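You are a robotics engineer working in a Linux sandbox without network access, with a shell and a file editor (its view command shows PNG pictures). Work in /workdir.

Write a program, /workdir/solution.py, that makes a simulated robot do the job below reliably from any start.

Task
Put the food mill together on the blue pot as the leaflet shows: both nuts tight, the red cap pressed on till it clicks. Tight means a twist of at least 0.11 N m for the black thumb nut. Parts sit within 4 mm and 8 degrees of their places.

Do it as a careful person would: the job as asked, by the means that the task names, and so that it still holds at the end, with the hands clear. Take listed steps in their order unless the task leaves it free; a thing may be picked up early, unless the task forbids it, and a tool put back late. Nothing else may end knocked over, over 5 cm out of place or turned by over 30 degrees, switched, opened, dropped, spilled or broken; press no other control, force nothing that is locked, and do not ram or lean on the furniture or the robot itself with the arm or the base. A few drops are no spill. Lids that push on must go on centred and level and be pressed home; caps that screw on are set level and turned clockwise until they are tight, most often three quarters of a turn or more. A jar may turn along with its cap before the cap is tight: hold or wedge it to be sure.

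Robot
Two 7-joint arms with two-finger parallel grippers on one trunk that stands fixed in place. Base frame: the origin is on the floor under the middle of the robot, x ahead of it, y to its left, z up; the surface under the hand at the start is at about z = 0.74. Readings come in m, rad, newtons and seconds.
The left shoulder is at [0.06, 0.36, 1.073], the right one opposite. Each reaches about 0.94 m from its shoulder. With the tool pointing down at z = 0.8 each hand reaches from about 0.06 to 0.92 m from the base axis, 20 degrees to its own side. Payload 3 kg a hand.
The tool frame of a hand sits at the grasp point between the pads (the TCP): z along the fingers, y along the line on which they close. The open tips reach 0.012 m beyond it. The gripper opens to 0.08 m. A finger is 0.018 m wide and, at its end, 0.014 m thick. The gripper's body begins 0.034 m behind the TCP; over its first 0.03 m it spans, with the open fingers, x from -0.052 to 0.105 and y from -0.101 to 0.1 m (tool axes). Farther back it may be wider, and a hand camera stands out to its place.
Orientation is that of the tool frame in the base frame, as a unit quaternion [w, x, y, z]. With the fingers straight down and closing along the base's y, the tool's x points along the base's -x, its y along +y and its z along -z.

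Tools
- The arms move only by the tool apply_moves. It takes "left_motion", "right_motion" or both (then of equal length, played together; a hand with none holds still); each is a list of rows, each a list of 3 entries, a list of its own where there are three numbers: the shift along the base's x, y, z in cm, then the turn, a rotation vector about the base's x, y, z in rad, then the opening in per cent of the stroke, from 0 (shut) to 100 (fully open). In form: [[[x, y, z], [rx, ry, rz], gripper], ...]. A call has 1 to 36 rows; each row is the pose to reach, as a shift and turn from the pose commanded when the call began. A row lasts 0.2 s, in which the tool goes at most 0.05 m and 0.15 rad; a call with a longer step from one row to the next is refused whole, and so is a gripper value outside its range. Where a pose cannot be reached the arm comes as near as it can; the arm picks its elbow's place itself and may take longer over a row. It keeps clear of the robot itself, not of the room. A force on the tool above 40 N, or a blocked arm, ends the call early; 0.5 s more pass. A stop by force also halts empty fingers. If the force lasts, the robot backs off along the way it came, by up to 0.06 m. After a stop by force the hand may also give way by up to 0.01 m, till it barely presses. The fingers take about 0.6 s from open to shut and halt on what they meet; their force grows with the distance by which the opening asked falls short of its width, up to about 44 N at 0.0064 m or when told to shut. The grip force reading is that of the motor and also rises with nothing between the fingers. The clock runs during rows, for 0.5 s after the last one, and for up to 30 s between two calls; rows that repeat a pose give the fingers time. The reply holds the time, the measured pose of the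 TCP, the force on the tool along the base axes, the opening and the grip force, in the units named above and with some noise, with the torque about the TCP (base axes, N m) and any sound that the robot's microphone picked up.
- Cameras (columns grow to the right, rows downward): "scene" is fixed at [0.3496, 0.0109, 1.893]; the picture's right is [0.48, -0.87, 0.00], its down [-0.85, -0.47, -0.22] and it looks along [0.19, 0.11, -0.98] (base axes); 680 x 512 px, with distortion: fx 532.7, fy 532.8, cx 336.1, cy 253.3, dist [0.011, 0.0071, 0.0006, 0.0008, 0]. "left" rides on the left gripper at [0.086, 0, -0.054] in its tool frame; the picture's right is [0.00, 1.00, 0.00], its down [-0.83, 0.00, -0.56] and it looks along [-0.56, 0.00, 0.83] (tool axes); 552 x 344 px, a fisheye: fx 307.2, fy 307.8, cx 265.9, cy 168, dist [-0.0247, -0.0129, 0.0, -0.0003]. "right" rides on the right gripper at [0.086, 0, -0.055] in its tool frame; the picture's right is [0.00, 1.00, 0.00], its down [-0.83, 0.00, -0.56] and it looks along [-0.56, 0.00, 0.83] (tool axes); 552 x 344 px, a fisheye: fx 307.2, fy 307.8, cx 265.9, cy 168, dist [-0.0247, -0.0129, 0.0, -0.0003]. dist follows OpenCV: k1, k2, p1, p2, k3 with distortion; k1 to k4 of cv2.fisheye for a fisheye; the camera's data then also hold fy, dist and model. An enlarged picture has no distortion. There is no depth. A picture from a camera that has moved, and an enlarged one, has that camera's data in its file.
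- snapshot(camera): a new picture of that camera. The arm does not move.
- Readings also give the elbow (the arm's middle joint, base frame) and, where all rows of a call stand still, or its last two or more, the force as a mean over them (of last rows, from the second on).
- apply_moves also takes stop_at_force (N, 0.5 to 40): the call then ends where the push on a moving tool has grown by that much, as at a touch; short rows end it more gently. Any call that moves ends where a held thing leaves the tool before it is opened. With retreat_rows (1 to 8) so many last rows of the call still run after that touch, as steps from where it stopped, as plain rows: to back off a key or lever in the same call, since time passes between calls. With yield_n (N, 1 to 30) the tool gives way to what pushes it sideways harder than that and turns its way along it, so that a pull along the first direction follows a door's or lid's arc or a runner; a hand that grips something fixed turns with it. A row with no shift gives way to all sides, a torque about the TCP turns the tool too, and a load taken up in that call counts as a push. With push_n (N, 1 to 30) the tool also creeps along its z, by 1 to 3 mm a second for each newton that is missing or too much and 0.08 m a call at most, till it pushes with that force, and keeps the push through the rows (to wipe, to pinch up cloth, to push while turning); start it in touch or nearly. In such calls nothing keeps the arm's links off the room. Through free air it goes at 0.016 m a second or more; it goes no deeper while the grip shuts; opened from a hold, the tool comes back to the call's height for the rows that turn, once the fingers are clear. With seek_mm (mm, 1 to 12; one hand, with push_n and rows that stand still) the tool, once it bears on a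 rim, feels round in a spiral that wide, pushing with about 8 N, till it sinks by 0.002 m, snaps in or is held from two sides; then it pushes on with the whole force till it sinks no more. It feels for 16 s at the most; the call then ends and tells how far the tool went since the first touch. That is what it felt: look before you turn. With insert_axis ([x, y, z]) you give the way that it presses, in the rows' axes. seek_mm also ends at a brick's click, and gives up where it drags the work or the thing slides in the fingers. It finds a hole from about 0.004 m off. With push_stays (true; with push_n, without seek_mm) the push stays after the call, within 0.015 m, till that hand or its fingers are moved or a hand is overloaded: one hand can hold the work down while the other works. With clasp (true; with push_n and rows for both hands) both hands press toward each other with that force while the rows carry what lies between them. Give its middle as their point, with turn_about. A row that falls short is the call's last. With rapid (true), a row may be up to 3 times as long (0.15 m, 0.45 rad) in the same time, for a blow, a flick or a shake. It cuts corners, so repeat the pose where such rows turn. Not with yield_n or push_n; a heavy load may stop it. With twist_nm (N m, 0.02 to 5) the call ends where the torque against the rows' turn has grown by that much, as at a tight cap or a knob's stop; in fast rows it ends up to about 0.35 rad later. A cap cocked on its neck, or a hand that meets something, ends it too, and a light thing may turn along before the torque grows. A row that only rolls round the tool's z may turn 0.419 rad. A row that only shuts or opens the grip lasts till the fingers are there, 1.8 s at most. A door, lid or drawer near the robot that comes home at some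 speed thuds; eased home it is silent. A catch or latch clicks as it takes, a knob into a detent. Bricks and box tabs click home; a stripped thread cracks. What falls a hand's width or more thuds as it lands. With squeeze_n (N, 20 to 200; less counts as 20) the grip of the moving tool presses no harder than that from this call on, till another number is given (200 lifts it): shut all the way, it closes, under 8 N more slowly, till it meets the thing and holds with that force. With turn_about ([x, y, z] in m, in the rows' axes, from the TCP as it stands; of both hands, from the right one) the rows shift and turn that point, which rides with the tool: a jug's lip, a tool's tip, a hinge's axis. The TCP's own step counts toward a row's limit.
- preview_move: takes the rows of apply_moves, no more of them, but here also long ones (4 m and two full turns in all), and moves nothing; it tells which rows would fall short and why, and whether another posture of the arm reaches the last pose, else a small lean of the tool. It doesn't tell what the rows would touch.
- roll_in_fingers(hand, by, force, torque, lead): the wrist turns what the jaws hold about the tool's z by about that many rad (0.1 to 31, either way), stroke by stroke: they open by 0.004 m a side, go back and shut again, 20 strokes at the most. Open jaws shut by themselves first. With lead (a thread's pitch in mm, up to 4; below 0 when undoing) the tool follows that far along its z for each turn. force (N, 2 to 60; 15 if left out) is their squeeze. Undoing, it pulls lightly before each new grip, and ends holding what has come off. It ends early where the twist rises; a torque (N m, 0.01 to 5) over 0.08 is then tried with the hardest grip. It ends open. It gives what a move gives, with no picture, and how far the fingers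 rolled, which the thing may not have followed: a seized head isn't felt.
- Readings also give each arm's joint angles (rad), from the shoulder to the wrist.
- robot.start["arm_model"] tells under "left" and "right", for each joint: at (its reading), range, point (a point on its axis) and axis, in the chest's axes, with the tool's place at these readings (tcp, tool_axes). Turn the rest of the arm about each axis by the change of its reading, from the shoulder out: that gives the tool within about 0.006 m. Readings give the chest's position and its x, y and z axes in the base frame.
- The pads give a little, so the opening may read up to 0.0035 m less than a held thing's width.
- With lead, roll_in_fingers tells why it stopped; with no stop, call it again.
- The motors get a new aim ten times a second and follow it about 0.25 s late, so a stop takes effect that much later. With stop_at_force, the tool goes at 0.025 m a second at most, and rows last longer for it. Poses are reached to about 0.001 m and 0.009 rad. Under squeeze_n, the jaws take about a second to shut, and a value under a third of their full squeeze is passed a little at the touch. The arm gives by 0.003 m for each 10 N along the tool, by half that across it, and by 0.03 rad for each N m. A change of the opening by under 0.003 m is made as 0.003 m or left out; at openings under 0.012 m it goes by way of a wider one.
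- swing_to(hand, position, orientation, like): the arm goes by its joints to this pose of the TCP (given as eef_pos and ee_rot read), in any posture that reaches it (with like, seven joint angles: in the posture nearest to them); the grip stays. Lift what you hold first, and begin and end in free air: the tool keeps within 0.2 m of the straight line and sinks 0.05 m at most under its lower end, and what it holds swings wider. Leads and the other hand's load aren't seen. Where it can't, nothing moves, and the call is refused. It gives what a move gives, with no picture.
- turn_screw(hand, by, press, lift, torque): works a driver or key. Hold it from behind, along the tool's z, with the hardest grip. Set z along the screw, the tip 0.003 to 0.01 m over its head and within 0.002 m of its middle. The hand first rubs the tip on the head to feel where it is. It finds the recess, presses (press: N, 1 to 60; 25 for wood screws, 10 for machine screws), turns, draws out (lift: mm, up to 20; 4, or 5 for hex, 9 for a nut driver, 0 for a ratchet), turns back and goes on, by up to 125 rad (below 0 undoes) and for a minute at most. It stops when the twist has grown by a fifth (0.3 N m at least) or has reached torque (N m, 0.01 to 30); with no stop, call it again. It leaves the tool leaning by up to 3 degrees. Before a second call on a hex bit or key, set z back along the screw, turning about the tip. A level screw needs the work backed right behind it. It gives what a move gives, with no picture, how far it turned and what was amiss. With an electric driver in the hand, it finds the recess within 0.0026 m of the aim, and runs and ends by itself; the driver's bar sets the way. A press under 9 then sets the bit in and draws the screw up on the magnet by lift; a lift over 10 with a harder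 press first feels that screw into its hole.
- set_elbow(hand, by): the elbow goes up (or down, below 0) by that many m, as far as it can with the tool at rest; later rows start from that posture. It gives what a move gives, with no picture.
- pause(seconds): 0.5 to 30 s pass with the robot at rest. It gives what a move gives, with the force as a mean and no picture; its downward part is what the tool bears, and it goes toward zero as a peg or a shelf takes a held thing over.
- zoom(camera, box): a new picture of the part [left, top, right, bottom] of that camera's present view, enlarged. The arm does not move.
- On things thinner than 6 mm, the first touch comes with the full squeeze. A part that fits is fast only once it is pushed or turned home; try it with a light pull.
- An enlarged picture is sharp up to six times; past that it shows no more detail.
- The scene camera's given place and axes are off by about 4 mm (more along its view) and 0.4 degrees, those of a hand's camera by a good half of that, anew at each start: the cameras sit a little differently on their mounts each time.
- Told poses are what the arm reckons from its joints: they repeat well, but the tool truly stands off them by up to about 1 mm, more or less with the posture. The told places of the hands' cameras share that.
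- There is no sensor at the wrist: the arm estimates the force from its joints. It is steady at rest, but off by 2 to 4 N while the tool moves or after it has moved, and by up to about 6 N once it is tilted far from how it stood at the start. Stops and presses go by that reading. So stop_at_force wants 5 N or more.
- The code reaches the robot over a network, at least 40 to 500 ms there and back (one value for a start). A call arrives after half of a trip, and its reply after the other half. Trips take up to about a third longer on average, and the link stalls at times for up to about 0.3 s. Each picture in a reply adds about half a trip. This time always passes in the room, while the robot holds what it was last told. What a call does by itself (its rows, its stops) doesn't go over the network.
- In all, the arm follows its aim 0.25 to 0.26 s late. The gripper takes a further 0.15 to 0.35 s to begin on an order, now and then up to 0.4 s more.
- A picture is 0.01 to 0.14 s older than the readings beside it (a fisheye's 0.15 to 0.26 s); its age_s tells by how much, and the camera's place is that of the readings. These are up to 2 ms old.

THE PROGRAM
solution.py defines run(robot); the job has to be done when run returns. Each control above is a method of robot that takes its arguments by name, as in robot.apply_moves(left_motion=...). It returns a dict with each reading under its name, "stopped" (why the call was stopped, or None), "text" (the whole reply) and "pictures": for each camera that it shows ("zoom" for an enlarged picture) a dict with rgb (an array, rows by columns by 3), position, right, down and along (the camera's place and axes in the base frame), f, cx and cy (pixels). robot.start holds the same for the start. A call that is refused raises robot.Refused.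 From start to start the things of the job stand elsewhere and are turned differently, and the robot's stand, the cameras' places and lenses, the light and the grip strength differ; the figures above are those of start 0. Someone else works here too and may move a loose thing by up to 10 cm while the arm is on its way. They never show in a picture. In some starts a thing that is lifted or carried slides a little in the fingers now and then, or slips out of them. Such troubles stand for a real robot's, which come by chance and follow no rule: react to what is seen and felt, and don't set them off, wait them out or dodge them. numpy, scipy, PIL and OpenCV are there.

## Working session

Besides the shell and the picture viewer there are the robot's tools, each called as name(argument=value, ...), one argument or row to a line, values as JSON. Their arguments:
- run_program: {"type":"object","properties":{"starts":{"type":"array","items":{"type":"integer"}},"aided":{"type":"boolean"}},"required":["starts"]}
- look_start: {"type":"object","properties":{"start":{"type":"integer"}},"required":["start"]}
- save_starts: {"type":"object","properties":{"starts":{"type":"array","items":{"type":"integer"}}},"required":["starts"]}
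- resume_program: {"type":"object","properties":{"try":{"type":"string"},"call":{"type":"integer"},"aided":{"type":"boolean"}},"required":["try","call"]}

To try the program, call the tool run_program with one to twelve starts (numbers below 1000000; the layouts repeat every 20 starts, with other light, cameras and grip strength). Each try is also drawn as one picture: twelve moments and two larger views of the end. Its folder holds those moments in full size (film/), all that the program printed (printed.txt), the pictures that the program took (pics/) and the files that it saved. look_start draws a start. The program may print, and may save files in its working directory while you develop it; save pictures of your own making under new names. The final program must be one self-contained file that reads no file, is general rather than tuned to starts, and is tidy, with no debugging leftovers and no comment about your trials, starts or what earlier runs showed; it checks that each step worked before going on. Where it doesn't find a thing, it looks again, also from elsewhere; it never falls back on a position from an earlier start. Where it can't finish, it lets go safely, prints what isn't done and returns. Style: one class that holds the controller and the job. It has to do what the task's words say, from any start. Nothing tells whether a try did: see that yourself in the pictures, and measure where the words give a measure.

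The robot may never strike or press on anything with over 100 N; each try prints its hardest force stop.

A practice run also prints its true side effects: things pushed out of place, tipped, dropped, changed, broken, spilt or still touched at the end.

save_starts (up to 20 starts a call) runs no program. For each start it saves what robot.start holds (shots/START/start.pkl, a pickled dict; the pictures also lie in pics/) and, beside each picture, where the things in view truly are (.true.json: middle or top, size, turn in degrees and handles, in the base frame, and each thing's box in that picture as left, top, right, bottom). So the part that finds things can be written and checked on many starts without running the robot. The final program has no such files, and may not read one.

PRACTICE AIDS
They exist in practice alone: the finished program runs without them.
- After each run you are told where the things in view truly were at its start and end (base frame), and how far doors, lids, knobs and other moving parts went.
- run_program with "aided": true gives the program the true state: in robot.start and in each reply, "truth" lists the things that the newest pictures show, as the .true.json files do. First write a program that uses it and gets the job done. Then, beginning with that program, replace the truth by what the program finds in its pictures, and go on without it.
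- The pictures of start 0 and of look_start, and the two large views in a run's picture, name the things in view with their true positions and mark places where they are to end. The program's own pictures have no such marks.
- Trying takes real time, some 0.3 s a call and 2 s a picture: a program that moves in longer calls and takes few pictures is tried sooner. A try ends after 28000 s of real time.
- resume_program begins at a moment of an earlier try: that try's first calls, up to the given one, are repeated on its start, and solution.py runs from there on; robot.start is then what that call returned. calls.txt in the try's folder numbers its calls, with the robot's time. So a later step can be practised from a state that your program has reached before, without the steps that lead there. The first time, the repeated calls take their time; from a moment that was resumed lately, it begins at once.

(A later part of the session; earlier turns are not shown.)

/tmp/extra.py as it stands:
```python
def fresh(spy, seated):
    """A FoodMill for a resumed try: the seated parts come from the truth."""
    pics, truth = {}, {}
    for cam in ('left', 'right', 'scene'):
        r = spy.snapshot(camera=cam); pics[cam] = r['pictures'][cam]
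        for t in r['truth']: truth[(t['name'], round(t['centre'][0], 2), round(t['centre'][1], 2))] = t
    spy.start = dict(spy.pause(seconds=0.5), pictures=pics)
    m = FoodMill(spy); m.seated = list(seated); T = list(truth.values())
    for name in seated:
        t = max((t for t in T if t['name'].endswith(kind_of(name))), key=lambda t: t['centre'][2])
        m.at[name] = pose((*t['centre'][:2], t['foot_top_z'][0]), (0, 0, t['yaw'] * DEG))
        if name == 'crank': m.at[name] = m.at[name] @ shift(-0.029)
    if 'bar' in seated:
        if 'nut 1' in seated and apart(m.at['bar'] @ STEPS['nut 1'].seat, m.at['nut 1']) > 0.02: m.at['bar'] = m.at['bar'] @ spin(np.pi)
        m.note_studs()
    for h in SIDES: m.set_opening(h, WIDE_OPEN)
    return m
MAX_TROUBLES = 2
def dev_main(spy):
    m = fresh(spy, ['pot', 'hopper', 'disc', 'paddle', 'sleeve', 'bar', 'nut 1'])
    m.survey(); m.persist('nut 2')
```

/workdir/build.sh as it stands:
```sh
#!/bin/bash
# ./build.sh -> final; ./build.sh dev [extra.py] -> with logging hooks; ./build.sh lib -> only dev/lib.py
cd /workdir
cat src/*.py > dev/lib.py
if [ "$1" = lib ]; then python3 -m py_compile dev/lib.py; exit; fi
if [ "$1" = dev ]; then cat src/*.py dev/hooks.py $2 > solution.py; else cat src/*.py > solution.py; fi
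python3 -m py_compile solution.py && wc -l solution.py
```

```bash
cd /workdir; cut -c1-230 runs/048_start206/log.txt | head -120
```

```text
    #4 t=756.5 l [ 360.   629.5 1060.2] w 0.0798 F [0.6, 0.1, -0.1] M [-0.04, 0.2, -0.19] {'seconds': 0.5} 
survey #6 t=758.8 cpu=1
  fit1 #9 fingers q=0.95 at [ 457.9 -320.4 1043.9] moved [-1.3 -0.1  6.9] tilt 158.1 yaw 0.8  0.3s
    #22 t=782.6 r [ 360.  -630.2 1060.2] w 0.0796 F [2.5, -0.6, 0.2] M [0.17, 0.27, 0.0] {'hand': 'right', 'position': [0.36, -0.63, 1.06], 'orientation': [0.0, 0.0, 1.0, 0.0], 'like': [-0.73, -0.5, 0.0, 2.5, 0.0, 1.15, -0.73]} 
  fit2 #25 fingers q=0.90 at [ 458.7  119.5 1039. ] moved [-0.1 -0.1  2.3] tilt 158.1 yaw -0.8  0.3s
    {'pot': [565.0, 160.0, 740.0], 'hopper': [565.0, 160.0, 800.0], 'disc': [564.0, 160.0, 803.0], 'paddle': [565.0, 160.0, 807.0], 'sleeve': [564.0, 161.0, 831.0], 'bar': [564.0, 160.0, 860.0], 'nut 1': [625.0, 238.0, 868.0], 'le
install #42 t=806.0 cpu=8 nut 2 J [[-0.497, 0.555, 0.29], [-0.846, -0.429, 0.108]]
  fit3 #47 nut q=0.25 at [ 391.1 -233.6  748.6] moved [1.1 0.4 4.6] tilt 2.2 yaw -11.0 err [ 0.2 -1.9 -3.4] T.tilt 90 T.yaw -16.0 0.4s
  fit4 #47 nut q=0.29 at [ 389.3 -234.   749.9] moved [-0.7 -0.   5.9] tilt 6.7 yaw -11.7 err [-0.7 -2.1 -2.2] T.tilt 90 T.yaw -16.0 0.5s
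  fit5 #47 nut q=0.29 at [ 389.7 -231.7  769. ] moved [-0.3  2.3  9. ] tilt 168.2 yaw -92.7 err [-0.3 -0.9  1.2] T.tilt 90 T.yaw -16.0 0.5s
  fit6 #47 nut q=0.28 at [ 381.7 -234.3  761.4] moved [-0.3 -0.3  6.4] tilt 106.9 yaw -12.1 err [-1.6 -2.1 -0.9] T.tilt 90 T.yaw -16.0 0.5s
  fit7 #47 nut q=0.29 at [ 390.2 -239.9  756.1] moved [ 5.9 -0.2  1.1] tilt 88.3 yaw 61.2 err [ 1.8 -0.3 -3.6] T.tilt 90 T.yaw -16.0 0.5s
  fit8 #47 nut q=0.42 at [ 392.8 -238.7  748.7] moved [ 2.8  3.3 -6.3] tilt 86.1 yaw 88.0 err [  3.4   1.1 -10.8] T.tilt 90 T.yaw -16.0 0.5s
  fit9 #47 nut q=0.26 at [ 397.8 -237.7  761.1] moved [2.2 1.9 6.1] tilt 77.3 yaw 157.2 err [-0.5 -3.2  2.9] T.tilt 90 T.yaw -16.0 0.5s
  fit10 #47 nut q=0.32 at [ 401.5 -230.3  752.3] moved [ 3.5  3.7 -2.7] tilt 63.7 yaw -178.8 err [ 3.4  0.8 -4.2] T.tilt 90 T.yaw -16.0 0.5s
  fit11 #47 nut q=0.65 at [ 393.4 -224.5  760. ] moved [-2.2  3.9  5. ] tilt 90.5 yaw -110.0 err [ 0.1 -0.1 -0. ] T.tilt 90 T.yaw -16.0 0.5s
  fit12 #47 nut q=0.81 at [ 393.3 -224.5  760. ] moved [3.3 1.5 5. ] tilt 90.1 yaw -109.8 err [ 0.1 -0.2  0. ] T.tilt 90 T.yaw -16.0 0.5s
  fit13 #47 nut q=0.28 at [ 383.3 -229.5  763.2] moved [-1.  -1.2  8.2] tilt 117.4 yaw -29.0 err [-1.  -0.  -0.5] T.tilt 90 T.yaw -16.0 0.5s
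plan_fitting #47 t=822.0 cpu=14 nut 2
plan_transfer #47 t=822.0 cpu=14 nut 2
   -> right pitch/yaw at pick [24.2 -6.7  0. ] 74 goal (array([ 500. , -220. ,  743.6]), 27)
pick #47 t=822.0 cpu=15 nut 2 right
  fit14 #49 nut q=0.79 at [ 393.5 -224.1  760.1] moved [0.2 0.3 0. ] tilt 90.8 yaw -110.1 err [ 0.3  0.2 -0. ] T.tilt 90 T.yaw -16.0 0.1s
    #51 t=838.2 r [ 390.6 -235.3  763.5] w 0.0385 F [-0.9, -0.7, 0.0] M [0.19, 0.15, -0.03] {'stop_at_force': 8} 
set_down #53 t=841.8 cpu=15
    #54 t=845.0 r [ 500.6 -221.9  855.2] w 0.0 F [0.1, -0.3, 2.1] M [-0.02, -0.08, 0.09]  heard: thud | STOP stopped in row 12 (right hand): the held thing left the tool; the commanded pose | HEARD 'thud'
!! nut 2: the nut 2 slipped out of the fingers
recover #54 t=845.0 cpu=15
find_mill #55 t=846.4 cpu=15
  fit15 #60 bar on hopper q=0.99 at [564.8 159.6 859.7] moved [ 0.8 -0.4 -0.3] tilt 0.3 yaw 51.9  0.6s
install #60 t=858.0 cpu=16 nut 2 J [[-0.375, 0.126, 0.798], [-1.22, -0.473, 0.456]]
  fit16 #65 nut q=0.00 at [ 391.9 -226.4  762.5] moved [-1.6 -2.3  2.4] tilt 90.4 yaw -114.8 err [ -96.4 -103.1    6.4] T.tilt 180 T.yaw -1.0 0.5s
  fit17 #65 nut q=0.00 at [ 390.8 -240.2  744.5] moved [-0.6 -8.3  0.5] tilt 5.3 yaw 6.7 err [ -95.9 -109.4   -3.5] T.tilt 180 T.yaw -1.0 0.5s
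  fit18 #65 nut q=0.00 at [ 392.  -241.2  758.8] moved [ 0.7 -9.4 -1.2] tilt 175.3 yaw -158.1 err [ -94.1 -109.6   -5.2] T.tilt 180 T.yaw -1.0 0.5s
  fit19 #65 nut q=0.00 at [ 377.5 -239.2  745.9] moved [-5.8 -7.4 -9.1] tilt 65.5 yaw 18.9 err [-101.9 -105.3   -6.8] T.tilt 180 T.yaw -1.0 0.5s
  fit20 #65 nut q=0.00 at [ 384.6 -244.2  747.4] moved [-1.1 -6.7 -7.6] tilt 66.6 yaw 28.4 err [ -94.7 -110.2   -5.4] T.tilt 180 T.yaw -1.0 0.5s
  fit21 #65 nut q=0.00 at [ 389.2 -245.4  758.2] moved [-2.1 -5.5  3.2] tilt 114.5 yaw 100.5 err [ -97.4 -107.1   -1.1] T.tilt 180 T.yaw -1.0 0.5s
  fit22 #65 nut q=0.03 at [ 395.7 -250.4  760.8] moved [ -1.3 -12.9   5.8] tilt 65.6 yaw 127.0 err [ -94.7 -113.6    8.1] T.tilt 180 T.yaw -1.0 0.6s
  fit23 #65 nut q=0.00 at [ 391.4 -228.   757. ] moved [-8.   3.9  2. ] tilt 113.2 yaw -152.9 err [-101.4  -99.8   -2.2] T.tilt 180 T.yaw -1.0 0.5s
  fit24 #65 nut q=0.03 at [ 397.1 -239.3  746.3] moved [  0.1 -13.1  -8.7] tilt 82.1 yaw -140.7 err [ -94.8 -113.6   -8.6] T.tilt 180 T.yaw -1.0 0.5s
  fit25 #65 nut q=0.00 at [ 387.2 -234.2  766.9] moved [ -4.1 -10.4  11.9] tilt 114.7 yaw -66.5 err [ -96.  -109.9    7.6] T.tilt 180 T.yaw -1.0 0.6s
  fit26 #65 nut q=0.04 at [ 389.3 -236.5  764. ] moved [  3.6 -10.3   9. ] tilt 91.5 yaw -72.0 err [ -94.  -113.     7.8] T.tilt 180 T.yaw -1.0 0.5s
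  fit27 #69 nut q=0.03 at [ 394.9 -226.9  760.5] moved [ 1.4 -2.8  0.4] tilt 90.4 yaw -122.1 err [ -93.1 -103.7    4.4] T.tilt 180 T.yaw -1.0 0.4s
  fit28 #69 nut q=0.05 at [ 396.4 -240.   753. ] moved [ 5.1 -8.2  9. ] tilt 6.5 yaw -0.4 err [ -90.2 -109.6    4.9] T.tilt 180 T.yaw -1.0 0.4s
  fit29 #69 nut q=0.03 at [ 396.4 -238.9  765.7] moved [ 5.  -7.1  5.7] tilt 176.0 yaw 162.5 err [ -89.6 -107.4    1.7] T.tilt 180 T.yaw -1.0 0.5s
  fit30 #69 nut q=0.04 at [ 392.1 -241.   762.7] moved [ 8.8 -9.2  7.7] tilt 86.5 yaw 0.6 err [ -85.9 -109.9    7.2] T.tilt 180 T.yaw -1.0 0.5s
  fit31 #69 nut q=0.04 at [ 389.6 -251.8  765.8] moved [  3.9 -14.3  10.8] tilt 110.9 yaw 84.3 err [ -94.5 -113.6    6.9] T.tilt 180 T.yaw -1.0 0.5s
  fit32 #69 nut q=0.04 at [ 398.4 -247.2  762.8] moved [ 7.  -7.4  7.8] tilt 116.7 yaw 91.9 err [ -87.9 -109.1    3.2] T.tilt 180 T.yaw -1.0 0.5s
  fit33 #69 nut q=0.05 at [ 395.4 -248.9  757.6] moved [ -1.6 -11.4   2.6] tilt 66.4 yaw 122.4 err [ -94.4 -111.6    4.8] T.tilt 180 T.yaw -1.0 0.5s
  fit34 #69 nut q=0.05 at [ 407.6 -241.8  760.7] moved [ 8.3 -9.9  5.7] tilt 67.6 yaw 179.9 err [ -85.7 -109.7    7.8] T.tilt 180 T.yaw -1.0 0.5s
  fit35 #69 nut q=0.05 at [ 395.4 -235.   760.7] moved [-1.6 -8.8  5.7] tilt 67.1 yaw -118.1 err [ -92.7 -111.1    7.8] T.tilt 180 T.yaw -1.0 0.5s
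  fit36 #69 nut q=0.08 at [ 397.9 -230.2  759.2] moved [ 6.6 -6.4  4.2] tilt 63.1 yaw -82.9 err [ -87.9 -106.3    6.9] T.tilt 180 T.yaw -1.0 0.5s
  fit37 #69 nut q=0.05 at [ 390.1 -235.8  757.6] moved [ 4.4 -9.6  2.6] tilt 75.4 yaw -61.8 err [ -93.7 -112.2    3.6] T.tilt 180 T.yaw -1.0 0.5s
survey #69 t=884.9 cpu=28 0.03
    #83 t=915.9 r [ 359.8 -629.9 1060.2] w 0.08 F [-0.6, 0.6, 0.7] M [-0.07, 0.01, 0.07] {'hand': 'right', 'position': [0.36, -0.63, 1.06], 'orientation': [0.0, 0.0, 1.0, 0.0], 'like': [-0.73, -0.5, 0.0, 2.5, 0.0, 1.15, -0.73]} 
    {'pot': [566.0, 160.0, 740.0], 'hopper': [566.0, 160.0, 800.0], 'disc': [565.0, 160.0, 803.0], 'paddle': [566.0, 160.0, 807.0], 'sleeve': [565.0, 161.0, 831.0], 'bar': [565.0, 160.0, 860.0], 'nut 1': [626.0, 238.0, 868.0], 'le
  fit38 #106 nut q=0.57 at [ 485.7 -130.2  742.5] moved [-4.3  1.8 -1.5] tilt 2.3 yaw -0.5 err [-0.4  0.6 -5.5] T.tilt 180 T.yaw -1.0 0.3s
  fit39 #106 nut q=0.71 at [ 484.6 -130.8  743.5] moved [-5.4  1.2 -0.5] tilt 1.8 yaw -0.7 err [-1.2  0.3 -4.5] T.tilt 180 T.yaw -1.0 0.3s
  fit40 #106 nut q=0.81 at [ 485.2 -130.6  764.1] moved [-4.8  1.4  4.1] tilt 178.2 yaw 58.8 err [-1.   0.3  0.1] T.tilt 180 T.yaw -1.0 0.4s
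plan_fitting #106 t=954.3 cpu=35 nut 2
plan_transfer #106 t=954.3 cpu=35 nut 2
make_room #106 t=954.3 cpu=36 nut 2 0.0
!! nut 2: no hand can take the nut 2
!! end t=954.3 calls=106 cpu=36 real=167
```

```bash
cd /workdir; cat /tmp/x.py; ls runs/047_start206/pics | head -5; ls runs/047_start206/pics | wc -l; nproc; free -g
```

```text
MAX_TROUBLES = 2
def dev_main(spy):
    m = fresh(spy, ['pot', 'hopper', 'disc', 'paddle', 'sleeve', 'bar', 'nut 1'])
    m.survey(); m.persist('nut 2')
000_left.json
000_left.png
000_right.json
000_right.png
000_scene.json
1528
2
               total        used        free      shared  buff/cache   available
Mem:               3           0           3           0           0           3
Swap:              0           0           0
```

```bash
cd /workdir; ./build.sh dev /tmp/x.py
```

```text
1646 solution.py
```

resume_program(
  try="047_start206",
  call=351,
  aided=true,
)

```text
start 206: the program ran to its end; ended at 871 s after 0 calls; force stops 0; side effects: none; picture: runs/049_start206/film.png
truly, at the start (base frame, m): blue enamel pot middle [0.565, 0.161, 0.78], turned -27.0 degrees; mill hopper middle [0.53, 0.447, 0.788], turned -115.0 degrees; sieve disc middle [0.607, -0.229, 0.757], turned 152.0 degrees; mill paddle middle [0.56, -0.06, 0.794], turned -90.0 degrees; spacer sleeve middle [0.327, 0.142, 0.754], turned -40.0 degrees; cross bar middle [0.344, 0.496, 0.752], turned 100.0 degrees; mill crank middle [0.439, -0.111, 0.771], turned -175.0 degrees; black thumb nut middle [0.308, -0.198, 0.752], turned -87.0 degrees; black thumb nut middle [0.653, -0.058, 0.748], turned 29.0 degrees; red spindle cap middle [0.569, -0.334, 0.749], turned 51.0 degrees; paddle board middle [0.48, -0.125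, 0.752], turned -90.0 degrees; food mill leaflet middle [0.832, 0.17, 0.873], turned -76.0 degrees; hopper board middle [0.478, 0.473, 0.744], turned -92.0 degrees
truly, at the end (base frame, m): blue enamel pot middle [0.565, 0.16, 0.78], turned -27.0 degrees; mill hopper middle [0.565, 0.16, 0.841], turned -128.0 degrees; sieve disc middle [0.564, 0.16, 0.812], turned -175.0 degrees; mill paddle middle [0.565, 0.16, 0.85], turned -128.0 degrees; spacer sleeve middle [0.564, 0.161, 0.845], turned -55.0 degrees; cross bar middle [0.564, 0.16, 0.864], turned 52.0 degrees; mill crank middle [0.44, -0.111, 0.771], turned -175.0 degrees; black thumb nut middle [0.438, -0.177, 0.76], turned -82.0 degrees; black thumb nut middle [0.625, 0.238, 0.876], turned 19.0 degrees; red spindle cap middle [0.569, -0.334, 0.749], turned 51.0 degrees; hopper board middle [0.478, 0.473, 0.744], turned -92.0 degrees
)
    ~~~~~~~~^^^^^
  File "solution.py", line 1645, in dev_main
    m = fresh(spy, ['pot', 'hopper', 'disc', 'paddle', 'sleeve', 'bar', 'nut 1'])
        ^^^^^
NameError: name 'fresh' is not defined

end t=0 calls=0 cpu=0 real=0
```

```bash
cd /workdir; cat dev/mont.py; ls runs/047_start206/pics | grep -E "^(3[4-9]|4[0-3])[0-9]_.*png" | tr '\n' ' '; sed -n 365,440p runs/047_start206/calls.txt | tr '\n' ';'
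```

```text
import sys,glob
from PIL import Image, ImageDraw
def mont(files,out,cols=3,scale=1.0,rot=False):
    ims=[Image.open(f).convert('RGB') for f in files]
    if rot: ims=[i.rotate(180) for i in ims]
    w=int(max(i.width for i in ims)*scale);h=int(max(i.height for i in ims)*scale)
    rows=(len(ims)+cols-1)//cols
    M=Image.new('RGB',(w*cols,h*rows))
    for k,(i,f) in enumerate(zip(ims,files)):
        i=i.resize((int(i.width*scale),int(i.height*scale)),Image.LANCZOS)
        ImageDraw.Draw(i).text((2,2),f.split('/')[-1][:-4],fill=(255,255,0))
        M.paste(i,((k%cols)*w,(k//cols)*h))
    M.save(out)
if __name__=='__main__':
    import argparse
    a=argparse.ArgumentParser();a.add_argument('files',nargs='+');a.add_argument('-o',default='/workdir/pics/m.png');a.add_argument('-c',type=int,default=3);a.add_argument('-s',type=float,default=1);a.add_argument('-r',action='store_true')
    a=a.parse_args();mont(a.files,a.o,a.c,a.s,a.r)
344_zoom.png 347_zoom.png 349_zoom.png 351_zoom.png 353_right.png 355_right.png 357_right.png 359_right.png 361_right.png 363_right.png 368_left.png 370_left.png 372_left.png 374_left.png 376_left.png 378_left.png 380_left.png 382_left.png 384_left.png 387_zoom.png 389_zoom.png 392_zoom.png 401_zoom.png 403_zoom.png 406_zoom.png 408_zoom.png 411_zoom.png 413_zoom.png 415_right.png 417_right.png 419_right.png 421_right.png 423_right.png 425_right.png 429_left.png 431_left.png 433_left.png 435_left.png 437_left.png 365 913.9 s apply_moves;366 914.2 s snapshot;367 916.2 s apply_moves;368 916.5 s snapshot;369 918.3 s apply_moves;370 918.6 s snapshot;371 920.9 s apply_moves;372 921.2 s snapshot;373 923.0 s apply_moves;374 923.2 s snapshot;375 925.2 s apply_moves;376 925.5 s snapshot;377 930.1 s apply_moves;378 935.8 s swing_to;379 939.8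 s apply_moves;380 940.0 s snapshot;381 942.2 s apply_moves;382 942.5 s snapshot;383 944.4 s apply_moves;384 944.7 s snapshot;385 946.9 s apply_moves;386 947.1 s snapshot;387 948.9 s apply_moves;388 949.2 s snapshot;389 951.1 s apply_moves;390 951.4 s snapshot;391 953.7 s apply_moves;392 954.0 s snapshot;393 956.0 s apply_moves;394 956.3 s snapshot;395 958.0 s apply_moves;396 958.3 s snapshot;397 967.0 s apply_moves;398 971.6 s apply_moves;399 971.9 s zoom;400 974.9 s apply_moves;401 975.2 s zoom;402 985.2 s apply_moves;403 985.5 s zoom;404 988.4 s apply_moves;405 988.7 s zoom;406 998.0 s apply_moves;407 998.3 s zoom;408 1001.3 s apply_moves;409 1001.6 s zoom;410 1010.6 s apply_moves;411 1011.0 s zoom;412 1013.9 s apply_moves;413 1014.2 s zoom;414 1022.9 s apply_moves;415 1023.2 s zoom;416 1026.1 s apply_moves;417 1026.4 s zoom;418 1035.7 s apply_moves;419 1036.0 s zoom;420 1038.9 s apply_moves;421 1039.2 s zoom;422 1047.2 s apply_moves;423 1047.5 s snapshot;424 1049.7 s apply_moves;425 1050.0 s snapshot;426 1051.9 s apply_moves;427 1052.2 s snapshot;428 1054.5 s apply_moves;429 1054.8 s snapshot;430 1056.6 s apply_moves;431 1056.8 s snapshot;432 1058.8 s apply_moves;433 1059.1 s snapshot;434 1063.2 s apply_moves;435 1066.8 s apply_moves;436 1067.1 s snapshot;437 1069.8 s apply_moves;438 1070.1 s snapshot;439 1072.0 s apply_moves;440 1072.3 s snapshot;
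```

```bash
cd /workdir/runs/047_start206/pics; ls | grep png | awk -F_ '$1>=280 && $1<=470' | grep zoom | tr '\n' ' '; python3 /workdir/dev/mont.py 344_zoom.png 347_zoom.png 349_zoom.png 351_zoom.png 387_zoom.png 389_zoom.png 392_zoom.png 401_zoom.png 403_zoom.png 406_zoom.png 408_zoom.png 411_zoom.png 413_zoom.png -c 5 -s 0.5 -r
```

```text
281_zoom.png 282_zoom.png 283_zoom.png 293_zoom.png 295_zoom.png 298_zoom.png 300_zoom.png 302_zoom.png 316_zoom.png 318_zoom.png 320_zoom.png 322_zoom.png 324_zoom.png 327_zoom.png 329_zoom.png 332_zoom.png 344_zoom.png 347_zoom.png 349_zoom.png 351_zoom.png 387_zoom.png 389_zoom.png 392_zoom.png 401_zoom.png 403_zoom.png 406_zoom.png 408_zoom.png 411_zoom.png 413_zoom.png 449_zoom.png 451_zoom.png 453_zoom.png 455_zoom.png 457_zoom.png 460_zoom.png 462_zoom.png 464_zoom.png 466_zoom.png 468_zoom.png 470_zoom.png 
```

View /workdir/pics/m.png

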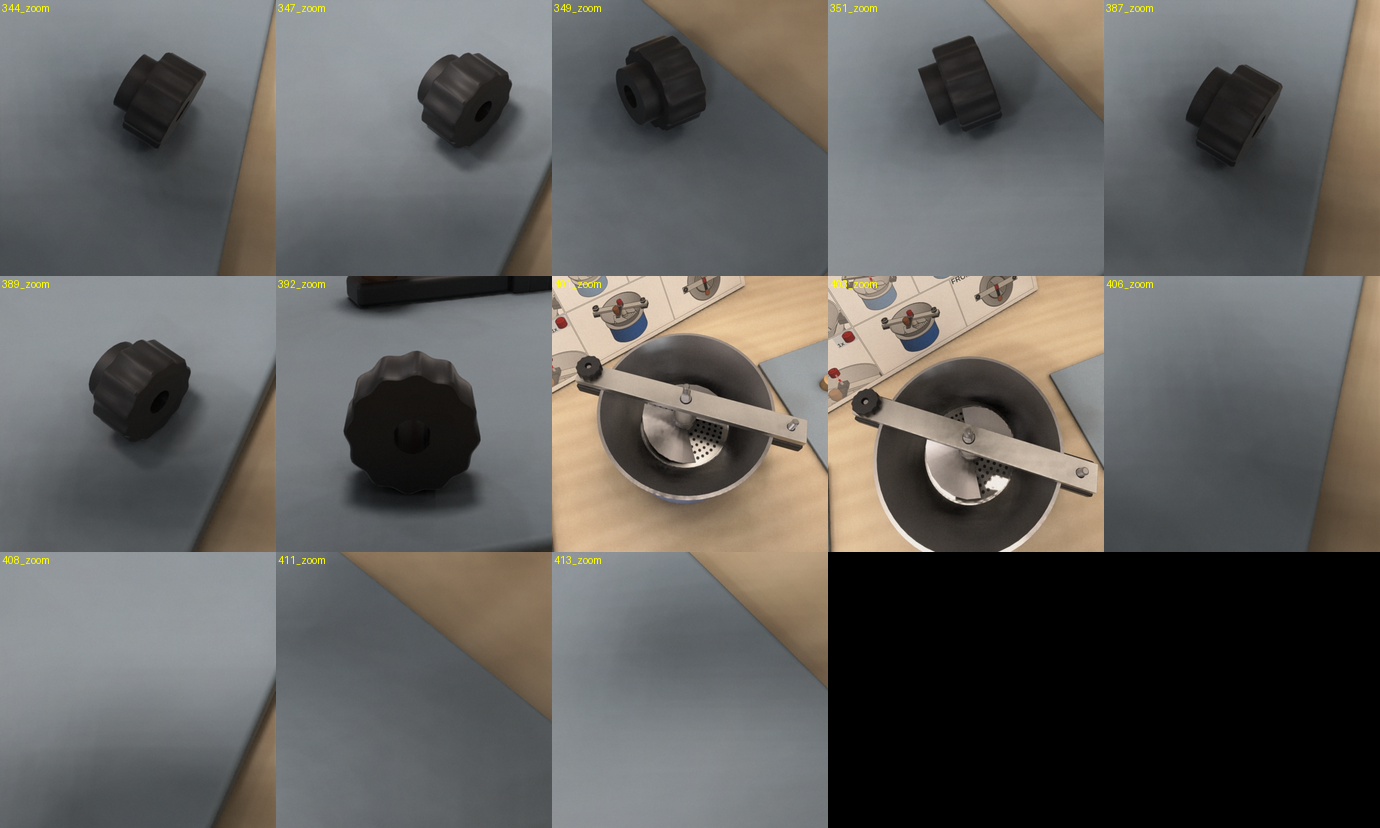

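```bash
cd /workdir/runs/047_start206/pics; F=$(ls | grep png | awk -F_ '$1>=449 && $1<=560' | grep zoom | head -35); python3 /workdir/dev/mont.py $F -c 7 -s 0.36 -r
```

```text
(no output)
```

View /workdir/pics/m.png

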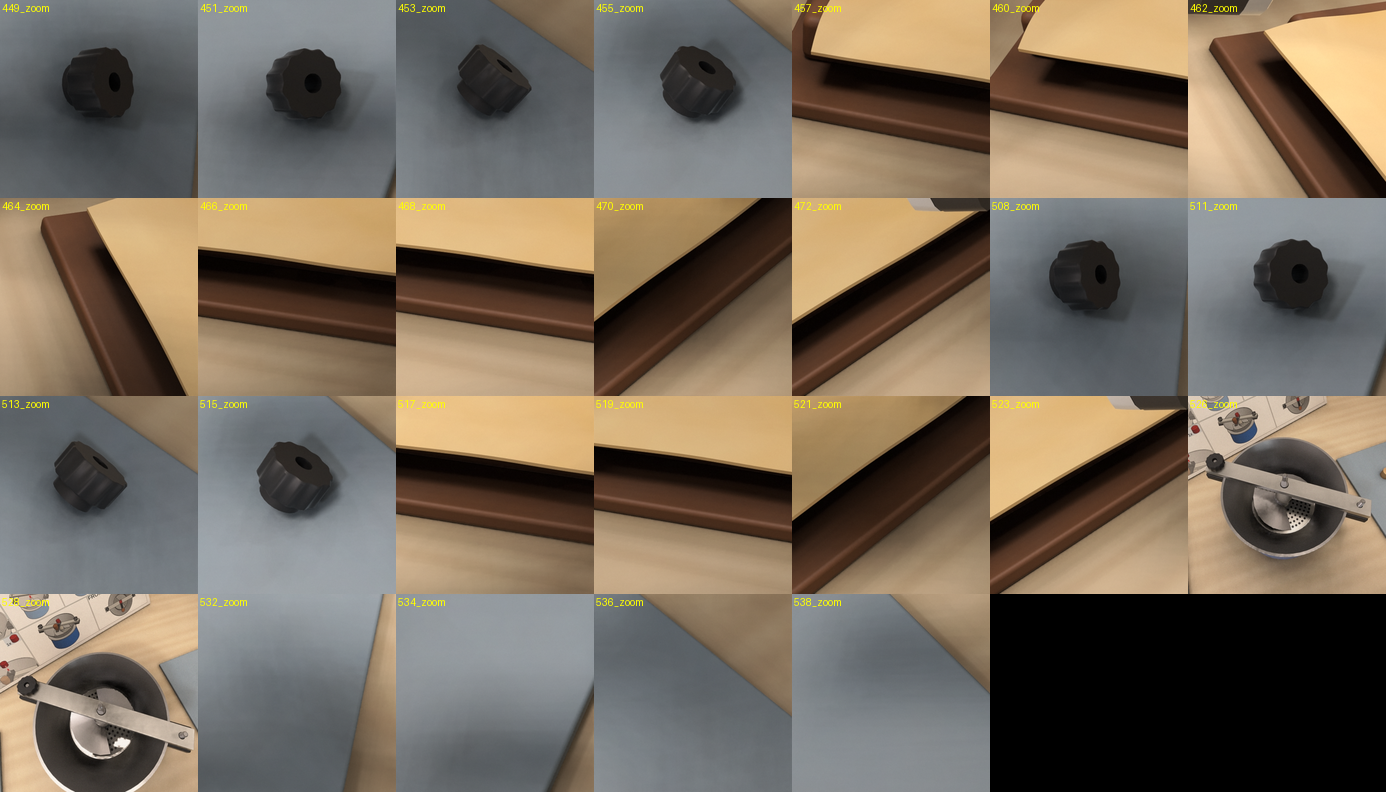

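```bash
cd /workdir/runs/047_start205; cat printed.txt | head -5; ls film; ls pics | grep png | awk -F_ '$1>=470 && $1<=680' | tr '\n' ' '; cat /workdir/dev/droptest.py
```

```text
crank: the crank slipped out of the fingers
crank: the crank slipped out of the fingers
crank: the crank is nowhere to be seen
crank: the crank is nowhere to be seen
crank: the crank is nowhere to be seen
00_0s.png
01_86s.png
02_156s.png
03_311s.png
04_592s.png
05_956s.png
06_1320s.png
07_1631s.png
08_2230s.png
09_3048s.png
10_3388s.png
11_3768s.png
470_right.png 472_right.png 474_right.png 476_right.png 478_right.png 480_right.png 484_left.png 486_left.png 488_left.png 490_left.png 492_left.png 494_left.png 496_left.png 498_left.png 500_left.png 503_zoom.png 505_zoom.png 508_zoom.png 516_zoom.png 518_zoom.png 520_zoom.png 522_zoom.png 525_zoom.png 527_zoom.png 529_right.png 531_right.png 533_right.png 535_right.png 537_right.png 539_right.png 544_left.png 546_left.png 548_left.png 550_left.png 552_left.png 554_left.png 556_left.png 558_left.png 560_left.png 563_zoom.png 565_zoom.png 567_zoom.png 569_zoom.png 571_zoom.png 573_zoom.png 575_zoom.png 577_zoom.png 581_zoom.png 583_zoom.png 585_zoom.png 587_zoom.png 590_right.png 592_right.png 594_right.png 596_right.png 598_right.png 600_right.png 603_left.png 605_left.png 607_left.png 609_left.png 611_left.png 613_left.png 615_left.png 617_left.png 619_left.png 623_zoom.png 625_zoom.png 627_zoom.png 629_zoom.png 631_zoom.png 633_zoom.png 635_zoom.png 637_zoom.png 640_zoom.png 642_zoom.png 644_zoom.png 646_zoom.png 648_zoom.png 650_zoom.png 653_zoom.png 656_zoom.png 658_zoom.png 660_zoom.png 662_right.png 664_right.png 666_right.png 668_right.png 670_right.png 672_right.png 675_left.png 677_left.png 679_left.png import random
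def drop(m, spy, name, rnd):
    """pick a part, carry it toward the pot and open the fingers on the way"""
    cost, hand, grasp, angle = [g for g in m.grasps(name, 25 * DEG) if np.isfinite(handicap(name, g[2]))][0] if name != 'crank' else m.grasps(name, 25 * DEG)[0]
    m.approach(name, hand, grasp); m.close_on(name, hand, m.at[name] @ grasp, STEPS[name].width)
    at = m.at.pop(name); start = m.tool(hand); rel = inverse(start) @ at
    lifted = shift(z=.015) @ start; hover = lifted @ shift(z=-PICK_GAP); top = at_height(hover, start[2, 3] + 0.16)
    goal = pose(np.r_[m.at['pot'][:2, 3], top[2, 3]], rotvec(top))
    poses = through(hand, start, [lifted, hover], 10 * MM) + through(hand, hover, [top, goal])
    poses = [p for p in poses if apart(p, goal) > 0.16] 
    k = rnd.randrange(3, max(4, len(poses) - 1)); poses = poses[:k + 3]
    rows = [[((p - start)[:3, 3] * 100).tolist(), rotvec(p @ inverse(start)).tolist(), 0 if i < k - 1 else 60] for i, p in enumerate(poses)]
    m.reply = spy.apply_moves(**{hand + '_motion': rows}); m.openings[hand] = WIDE_OPEN; m.set_opening(hand, WIDE_OPEN); m.reply = spy.pause(seconds=2)
    m.at[name] = at; spy.snapshot(camera=hand)
    tr = [t for t in spy.truth if t['name'].split()[-1] == kind_of(name)]
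    t = min(tr, key=lambda t: length(np.array(t['centre'][:2]) - m.tool(hand)[:2, 3])) if tr else None
    log('DROP', name, 'height', round((m.tool(hand) - start)[2, 3] * 1000), 'from', m.tool(hand)[:2, 3] * 1000, t and (t['centre'], 'tilt', t['tilt'], 'yaw', t['yaw']))
    return t
def dev_main(spy):
    m = FoodMill(spy); m.survey(); m.locate('pot'); m.seated.append('pot'); rnd = random.Random(int(m.at['pot'][0, 3] * 1e6))
    for name in ('crank', 'paddle', 'disc', 'cap', 'hopper'):
        for k in range(2):
            try:
                m.locate(name); log('FOUND', name, m.at[name][:3, 3] * 1000, round(tilt_of(m.at[name]) / DEG))
                if tilt_of(m.at[name]) > 35 * DEG: break
                t = drop(m, spy, name, rnd)
                if t: m.at[name] = shift(*(np.array(t['centre']) - carry(m.at[name], shape_of(name).middle))[:2]) @ spin(0) @ m.at[name]
                if t and t['tilt'] > 35 and name in ('crank', 'paddle', 'disc', 'hopper'):
                    D = []
                    for hand, pair in m.viewpoints(name)[:1]:
                        for s in pair:
                            m.travel(hand, s); v = m.view_of(name, hand, 22 * MM); D.append(dict(jpg=cv2.imencode('.jpg', v.rgb, [1, 95])[1], camera=v.camera, f=v.f, centre=v.centre, blockers=v.blockers))
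                    pickle.dump(dict(kind=name, views=D, truth=[t]), open(f'fallen_{name}.pkl', 'wb')); break
            except (RuntimeError, IndexError) as e: log('FAIL', name, repr(e)); break
```

```bash
cd /workdir/runs/047_start205/pics; python3 /workdir/dev/mont.py 529_right.png 531_right.png 533_right.png 535_right.png 537_right.png 539_right.png -c 3 -s 0.85 -r; grep -h "^DROP" /workdir/runs/*/log.txt | awk '{print}' | grep height | cut -c1-140 | sort | head -80
```

```text
DROP cap height 126 from [ 513.1 -322.7] ([0.51, -0.321, 0.757], 'tilt', 0, 'yaw', -102.0)
DROP cap height 160 from [ 439.9 -101.4] ([0.441, -0.098, 0.757], 'tilt', 0, 'yaw', -119.0)
DROP cap height 160 from [ 533.4 -146.8] ([0.456, -0.352, 0.757], 'tilt', 180, 'yaw', 30.0)
DROP cap height 160 from [360.3 -19.5] ([0.307, -0.082, 0.757], 'tilt', 0, 'yaw', -132.0)
DROP cap height 160 from [415.5  39.2] ([0.343, -0.041, 0.757], 'tilt', 0, 'yaw', -131.0)
DROP cap height 160 from [502.1  -1.9] ([0.439, -0.108, 0.757], 'tilt', 0, 'yaw', -119.0)
DROP cap height 160 from [682.6  11.7] ([0.738, -0.082, 0.758], 'tilt', 87, 'yaw', 81.0)
DROP cap height 50 from [ 457.5 -350.8] ([0.457, -0.353, 0.757], 'tilt', 180, 'yaw', 30.0)
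DROP cap height 50 from [775.8  42.3] ([0.785, 0.042, 0.757], 'tilt', 0, 'yaw', -45.0)
DROP cap height 50 from [777.4  41.4] ([0.787, 0.042, 0.757], 'tilt', 0, 'yaw', -45.0)
DROP cap height 93 from [ 511.2 -321.8] ([0.51, -0.321, 0.757], 'tilt', 0, 'yaw', -101.0)
DROP crank height 159 from [629.  -28.1] ([0.652, -0.133, 0.771], 'tilt', 0, 'yaw', 23.0)
DROP crank height 160 from [ 505.  -184.3] ([0.506, -0.214, 0.771], 'tilt', 0, 'yaw', -89.0)
DROP crank height 160 from [ 565.  -152.3] ([0.547, -0.213, 0.771], 'tilt', 0, 'yaw', -139.0)
DROP crank height 160 from [ 569.9 -192. ] ([0.563, -0.17, 0.771], 'tilt', 0, 'yaw', 107.0)
DROP crank height 160 from [ 578.2 -109.5] ([0.563, -0.164, 0.771], 'tilt', 0, 'yaw', 103.0)
DROP crank height 160 from [ 619.3 -147.7] ([0.647, -0.136, 0.771], 'tilt', 0, 'yaw', 23.0)
DROP crank height 160 from [ 646.2 -133. ] ([0.641, -0.111, 0.771], 'tilt', 0, 'yaw', 103.0)
DROP crank height 160 from [507.4 -88.2] ([0.512, -0.143, 0.771], 'tilt', 0, 'yaw', 169.0)
DROP crank height 51 from [ 505.  -184.1] ([0.506, -0.214, 0.771], 'tilt', 0, 'yaw', -89.0)
DROP crank height 51 from [ 569.4 -194.8] ([0.548, -0.213, 0.771], 'tilt', 0, 'yaw', -139.0)
DROP crank height 51 from [ 644.1 -129.3] ([0.641, -0.104, 0.771], 'tilt', 0, 'yaw', 101.0)
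DROP crank height 60 from [ 509.5 -130.9] ([0.51, -0.142, 0.771], 'tilt', 0, 'yaw', -84.0)
DROP crank height 94 from [ 504.5 -135.2] ([0.513, -0.16, 0.771], 'tilt', 0, 'yaw', -83.0)
DROP disc height 126 from [ 689.4 -347.3] ([0.691, -0.348, 0.756], 'tilt', 8, 'yaw', 117.0)
DROP disc height 160 from [ 611.1 -103.8] ([0.645, -0.226, 0.757], 'tilt', 0, 'yaw', 166.0)
DROP disc height 160 from [ 621.2 -142.1] ([0.659, -0.274, 0.757], 'tilt', 0, 'yaw', 165.0)
DROP disc height 160 from [ 665.5 -255.3] ([0.688, -0.343, 0.756], 'tilt', 8, 'yaw', 116.0)
DROP disc height 160 from [754.8 -56.7] ([0.81, -0.171, 0.757], 'tilt', 0, 'yaw', -3.0)
DROP disc height 160 from [778.4 -91. ] ([0.818, -0.165, 0.757], 'tilt', 0, 'yaw', -3.0)
DROP disc height 50 from [ 557.4 -225.3] ([0.557, -0.228, 0.757], 'tilt', 0, 'yaw', -144.0)
DROP disc height 51 from [ 556.9 -224.8] ([0.557, -0.228, 0.757], 'tilt', 0, 'yaw', -144.0)
DROP disc height 54 from [ 744.3 -174.6] ([0.741, -0.175, 0.757], 'tilt', 0, 'yaw', -68.0)
DROP disc height 93 from [ 740.9 -172.8] ([0.741, -0.177, 0.757], 'tilt', 0, 'yaw', -69.0)
DROP hopper height 159 from [549.4 339.9] ([0.542, 0.483, 0.788], 'tilt', 0, 'yaw', -54.0)
DROP hopper height 159 from [597.3 403.3] ([0.567, 0.456, 0.788], 'tilt', 0, 'yaw', -33.0)
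DROP hopper height 160 from [455.5 370.9] ([0.516, 0.421, 0.788], 'tilt', 0, 'yaw', 74.0)
DROP hopper height 160 from [586.8 639. ] ([0.629, 0.58, 0.788], 'tilt', 0, 'yaw', -87.0)
DROP hopper height 160 from [623.7 266.4] ([0.596, 0.355, 0.788], 'tilt', 0, 'yaw', 82.0)
DROP hopper height 160 from [624.  218.3] ([0.613, 0.218, 0.785], 'tilt', 5, 'yaw', 136.0)
DROP hopper height 160 from [630.4 254.1] ([0.649, 0.328, 0.788], 'tilt', 0, 'yaw', 85.0)
DROP hopper height 44 from [601.7 496.6] ([0.534, 0.439, 0.788], 'tilt', 0, 'yaw', 71.0)
DROP hopper height 52 from [613.2 437. ] ([0.662, 0.513, 0.788], 'tilt', 0, 'yaw', -93.0)
DROP hopper height 87 from [605.9 423.9] ([0.647, 0.498, 0.788], 'tilt', 0, 'yaw', -89.0)
DROP hopper height 87 from [612.3 476.6] ([0.649, 0.557, 0.788], 'tilt', 0, 'yaw', -83.0)
DROP hopper height 88 from [676.5 391.5] ([0.614, 0.329, 0.788], 'tilt', 0, 'yaw', 91.0)
DROP paddle height 127 from [646.8  70.3] ([0.648, 0.072, 0.788], 'tilt', 20, 'yaw', -130.0)
DROP paddle height 160 from [ 369.3 -257.5] ([0.364, -0.305, 0.782], 'tilt', 12, 'yaw', 70.0)
DROP paddle height 160 from [ 395.5 -219.8] ([0.392, -0.299, 0.782], 'tilt', 12, 'yaw', 75.0)
DROP paddle height 160 from [ 452.5 -123.4] ([0.453, -0.121, 0.79], 'tilt', 12, 'yaw', 115.0)
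DROP paddle height 160 from [652.5  85.3] ([0.647, 0.07, 0.788], 'tilt', 20, 'yaw', -130.0)
DROP paddle height 160 from [710.2  -2. ] ([0.718, -0.028, 0.782], 'tilt', 12, 'yaw', 67.0)
DROP paddle height 50 from [730.7 -20.6] ([0.728, -0.023, 0.79], 'tilt', 12, 'yaw', -177.0)
DROP paddle height 51 from [609.9 -57.8] ([0.61, -0.059, 0.794], 'tilt', 0, 'yaw', -90.0)
DROP paddle height 92 from [720.9  -5.6] ([0.71, -0.007, 0.782], 'tilt', 12, 'yaw', 76.0)
DROP paddle height 93 from [ 448.6 -125.3] ([0.452, -0.122, 0.79], 'tilt', 12, 'yaw', 115.0)
DROP paddle height 93 from [610.8 -58.2] ([0.61, -0.06, 0.794], 'tilt', 0, 'yaw', -90.0)
DROP paddle height 94 from [733.3 -21.8] ([0.728, -0.024, 0.79], 'tilt', 12, 'yaw', -177.0)
```

View /workdir/pics/m.png

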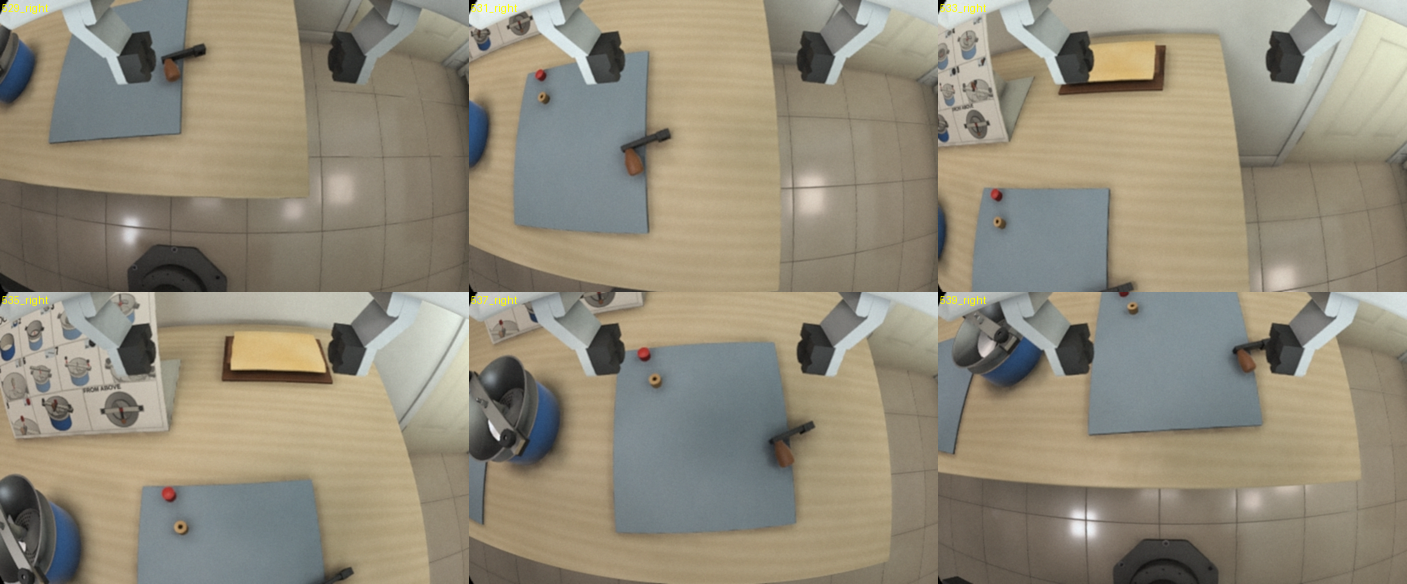

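```bash
cd /workdir; cat dev/t9.py; cat dev/data.py; cat dev/v.py | head -40; cat runs/047_start205/pics/529_right.json; cat runs/047_start206/pics/449_zoom.json; ls -d runs/01[12]_start*
```

```text
from v import *
for s in (map(int,sys.argv[1:]) if sys.argv[1:] else starts()):
    D=load(s); t0=time.time()
    shots=[(p,tool(p)@FIX[s,p['hand']]@MOUNT) for k,p in D.items() if k.startswith('survey')]
    M=table_map(shots,(0.22,-0.58),(0.98,0.76)); t1=time.time(); print('start',s)
    TR=[t for v in D['truth'].values() for t in v if 'size' in t]
    for n in SHAPES:
        c=tint_matches(M,n,5) if n in ("nut","cap") else outline_matches(M,n,3)
        ts=[t for t in TR if (kind(t)==n or (n=='leaflet' and n in t['name'])) ]
        def err(at): return min(length((carry(at,SHAPES[n].middle)-t['centre'])[:2]) for t in ts)*1000
        print('  ',n.ljust(8),' '.join(f'{sc:.2f}({err(at):.0f})' for sc,at in c), ('tilt %.0f/%d yaw %.0f/%d'%(tilt_of(c[0][1])/DEG,ts[0]['tilt'],yaw_of(c[0][1])/DEG,ts[0]['yaw'])) if SHAPES[n].period>1 else '')
    print('   time',round(t1-t0,1),round(time.time()-t1,1))
import pickle,glob,cv2,numpy as np
def load(s):
    f=sorted(glob.glob(f'/workdir/runs/*_start{s}/data.pkl'))[-1]
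    D=pickle.load(open(f,'rb'))
    for k,p in D.items():
        if isinstance(p,dict) and 'rgb' in p: p['rgb']=cv2.imdecode(p['rgb'],1)
    return D
def starts(): return sorted({int(f.split('_start')[1].split('/')[0]) for f in glob.glob('/workdir/runs/*_start*/data.pkl')})
def sheet(ims,cols,out='/workdir/pics/m1.png',scale=1):
    h=max(i.shape[0] for i in ims);w=max(i.shape[1] for i in ims);rows=-(-len(ims)//cols)
    M=np.zeros((rows*h,cols*w,3),np.uint8)
    for k,i in enumerate(ims):
        if i.ndim==2: i=np.dstack([i]*3)
        M[k//cols*h:k//cols*h+i.shape[0],k%cols*w:k%cols*w+i.shape[1]]=i
    if scale!=1: M=cv2.resize(M,None,fx=scale,fy=scale,interpolation=cv2.INTER_AREA)
    cv2.imwrite(out,M[...,::-1])
import sys,time,glob; sys.path.insert(0,'/workdir/dev')
for f in sorted(glob.glob('/workdir/src/[123]*.py')): exec(compile(open(f).read(),f,'exec'),globals())
from data import *
np.set_printoptions(precision=2, suppress=True, linewidth=170)
def told(p):
    C=np.eye(4); A=np.array([p['right'],p['down'],p['along']]).T; u,_,v=np.linalg.svd(A); C[:3,:3]=u@v; C[:3,3]=p['position']; return C
def tool(p):
    T=np.eye(4); T[:3,3],T[:3,:3]=p['tcp']; return T
MOUNT=shift(.08565,0,-.055)@pitch(-34.22*DEG)@spin(np.pi/2)
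def view_of(p,fix=np.eye(4)):
    "fix: correction in the tool frame"
    T=tool(p); return make_view(p,T@fix@MOUNT,[(finger_solids(p['width']),T)])
def kind(t): return t['name'].split()[-1]
def truth_pose(t):
    part=SHAPES[kind(t)]; T=pose(t['centre'],(0,0,t['yaw']*DEG))
    return T@shift(*(-part.middle))
def draw(part,at,view,crop=True):
    im=view.rgb.copy(); vis=visible(part,at,view)
    if vis.sum()<1: return im
    px,n=project(part.edges[vis],at[None],view); off,c=nearest_edges(view,px[0],n[0],2.5)
    for p,nn,o,cc in zip(px[0],n[0],off,c):
        t=nn[::-1]*[1,-1]*2.5
        cv2.line(im,tuple(((p-t)*16).astype(int)),tuple(((p+t)*16).astype(int)),(0,255,0) if abs(o)<1.3 and cc>0.03 else (255,0,255),1,cv2.LINE_AA,4)
    return im[::-1,::-1].copy()
import pickle,os
FIX=pickle.load(open('/workdir/dev/mounts2.pkl','rb'))
def vw(s,p): return view_of(p,FIX[s,p['hand']])
{"position": [0.4167, -0.2899, 1.115], "right": [-0.0077, 1.0, 0.0004], "down": [0.9765, 0.0074, 0.2152], "along": [0.2152, 0.002, -0.9766], "f": 307.2, "cx": 265.9, "cy": 168.0, "fy": 307.8, "dist": [-0.0247, -0.0129, 0.0, -0.0003], "model": "fisheye", "age_s": 0.181}{"position": [0.3976, -0.2128, 0.9104], "right": [-0.3131, 0.9497, 0.0025], "down": [0.7865, 0.2578, 0.5611], "along": [0.5322, 0.1778, -0.8277], "f": 1335.7, "cx": 581.6, "cy": 427.6, "age_s": 0.176}runs/011_start0
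runs/011_start6
runs/011_start9
runs/012_start11
runs/012_start12
runs/012_start14
runs/012_start16
runs/012_start3
runs/012_start32
runs/012_start6
runs/012_start7
```

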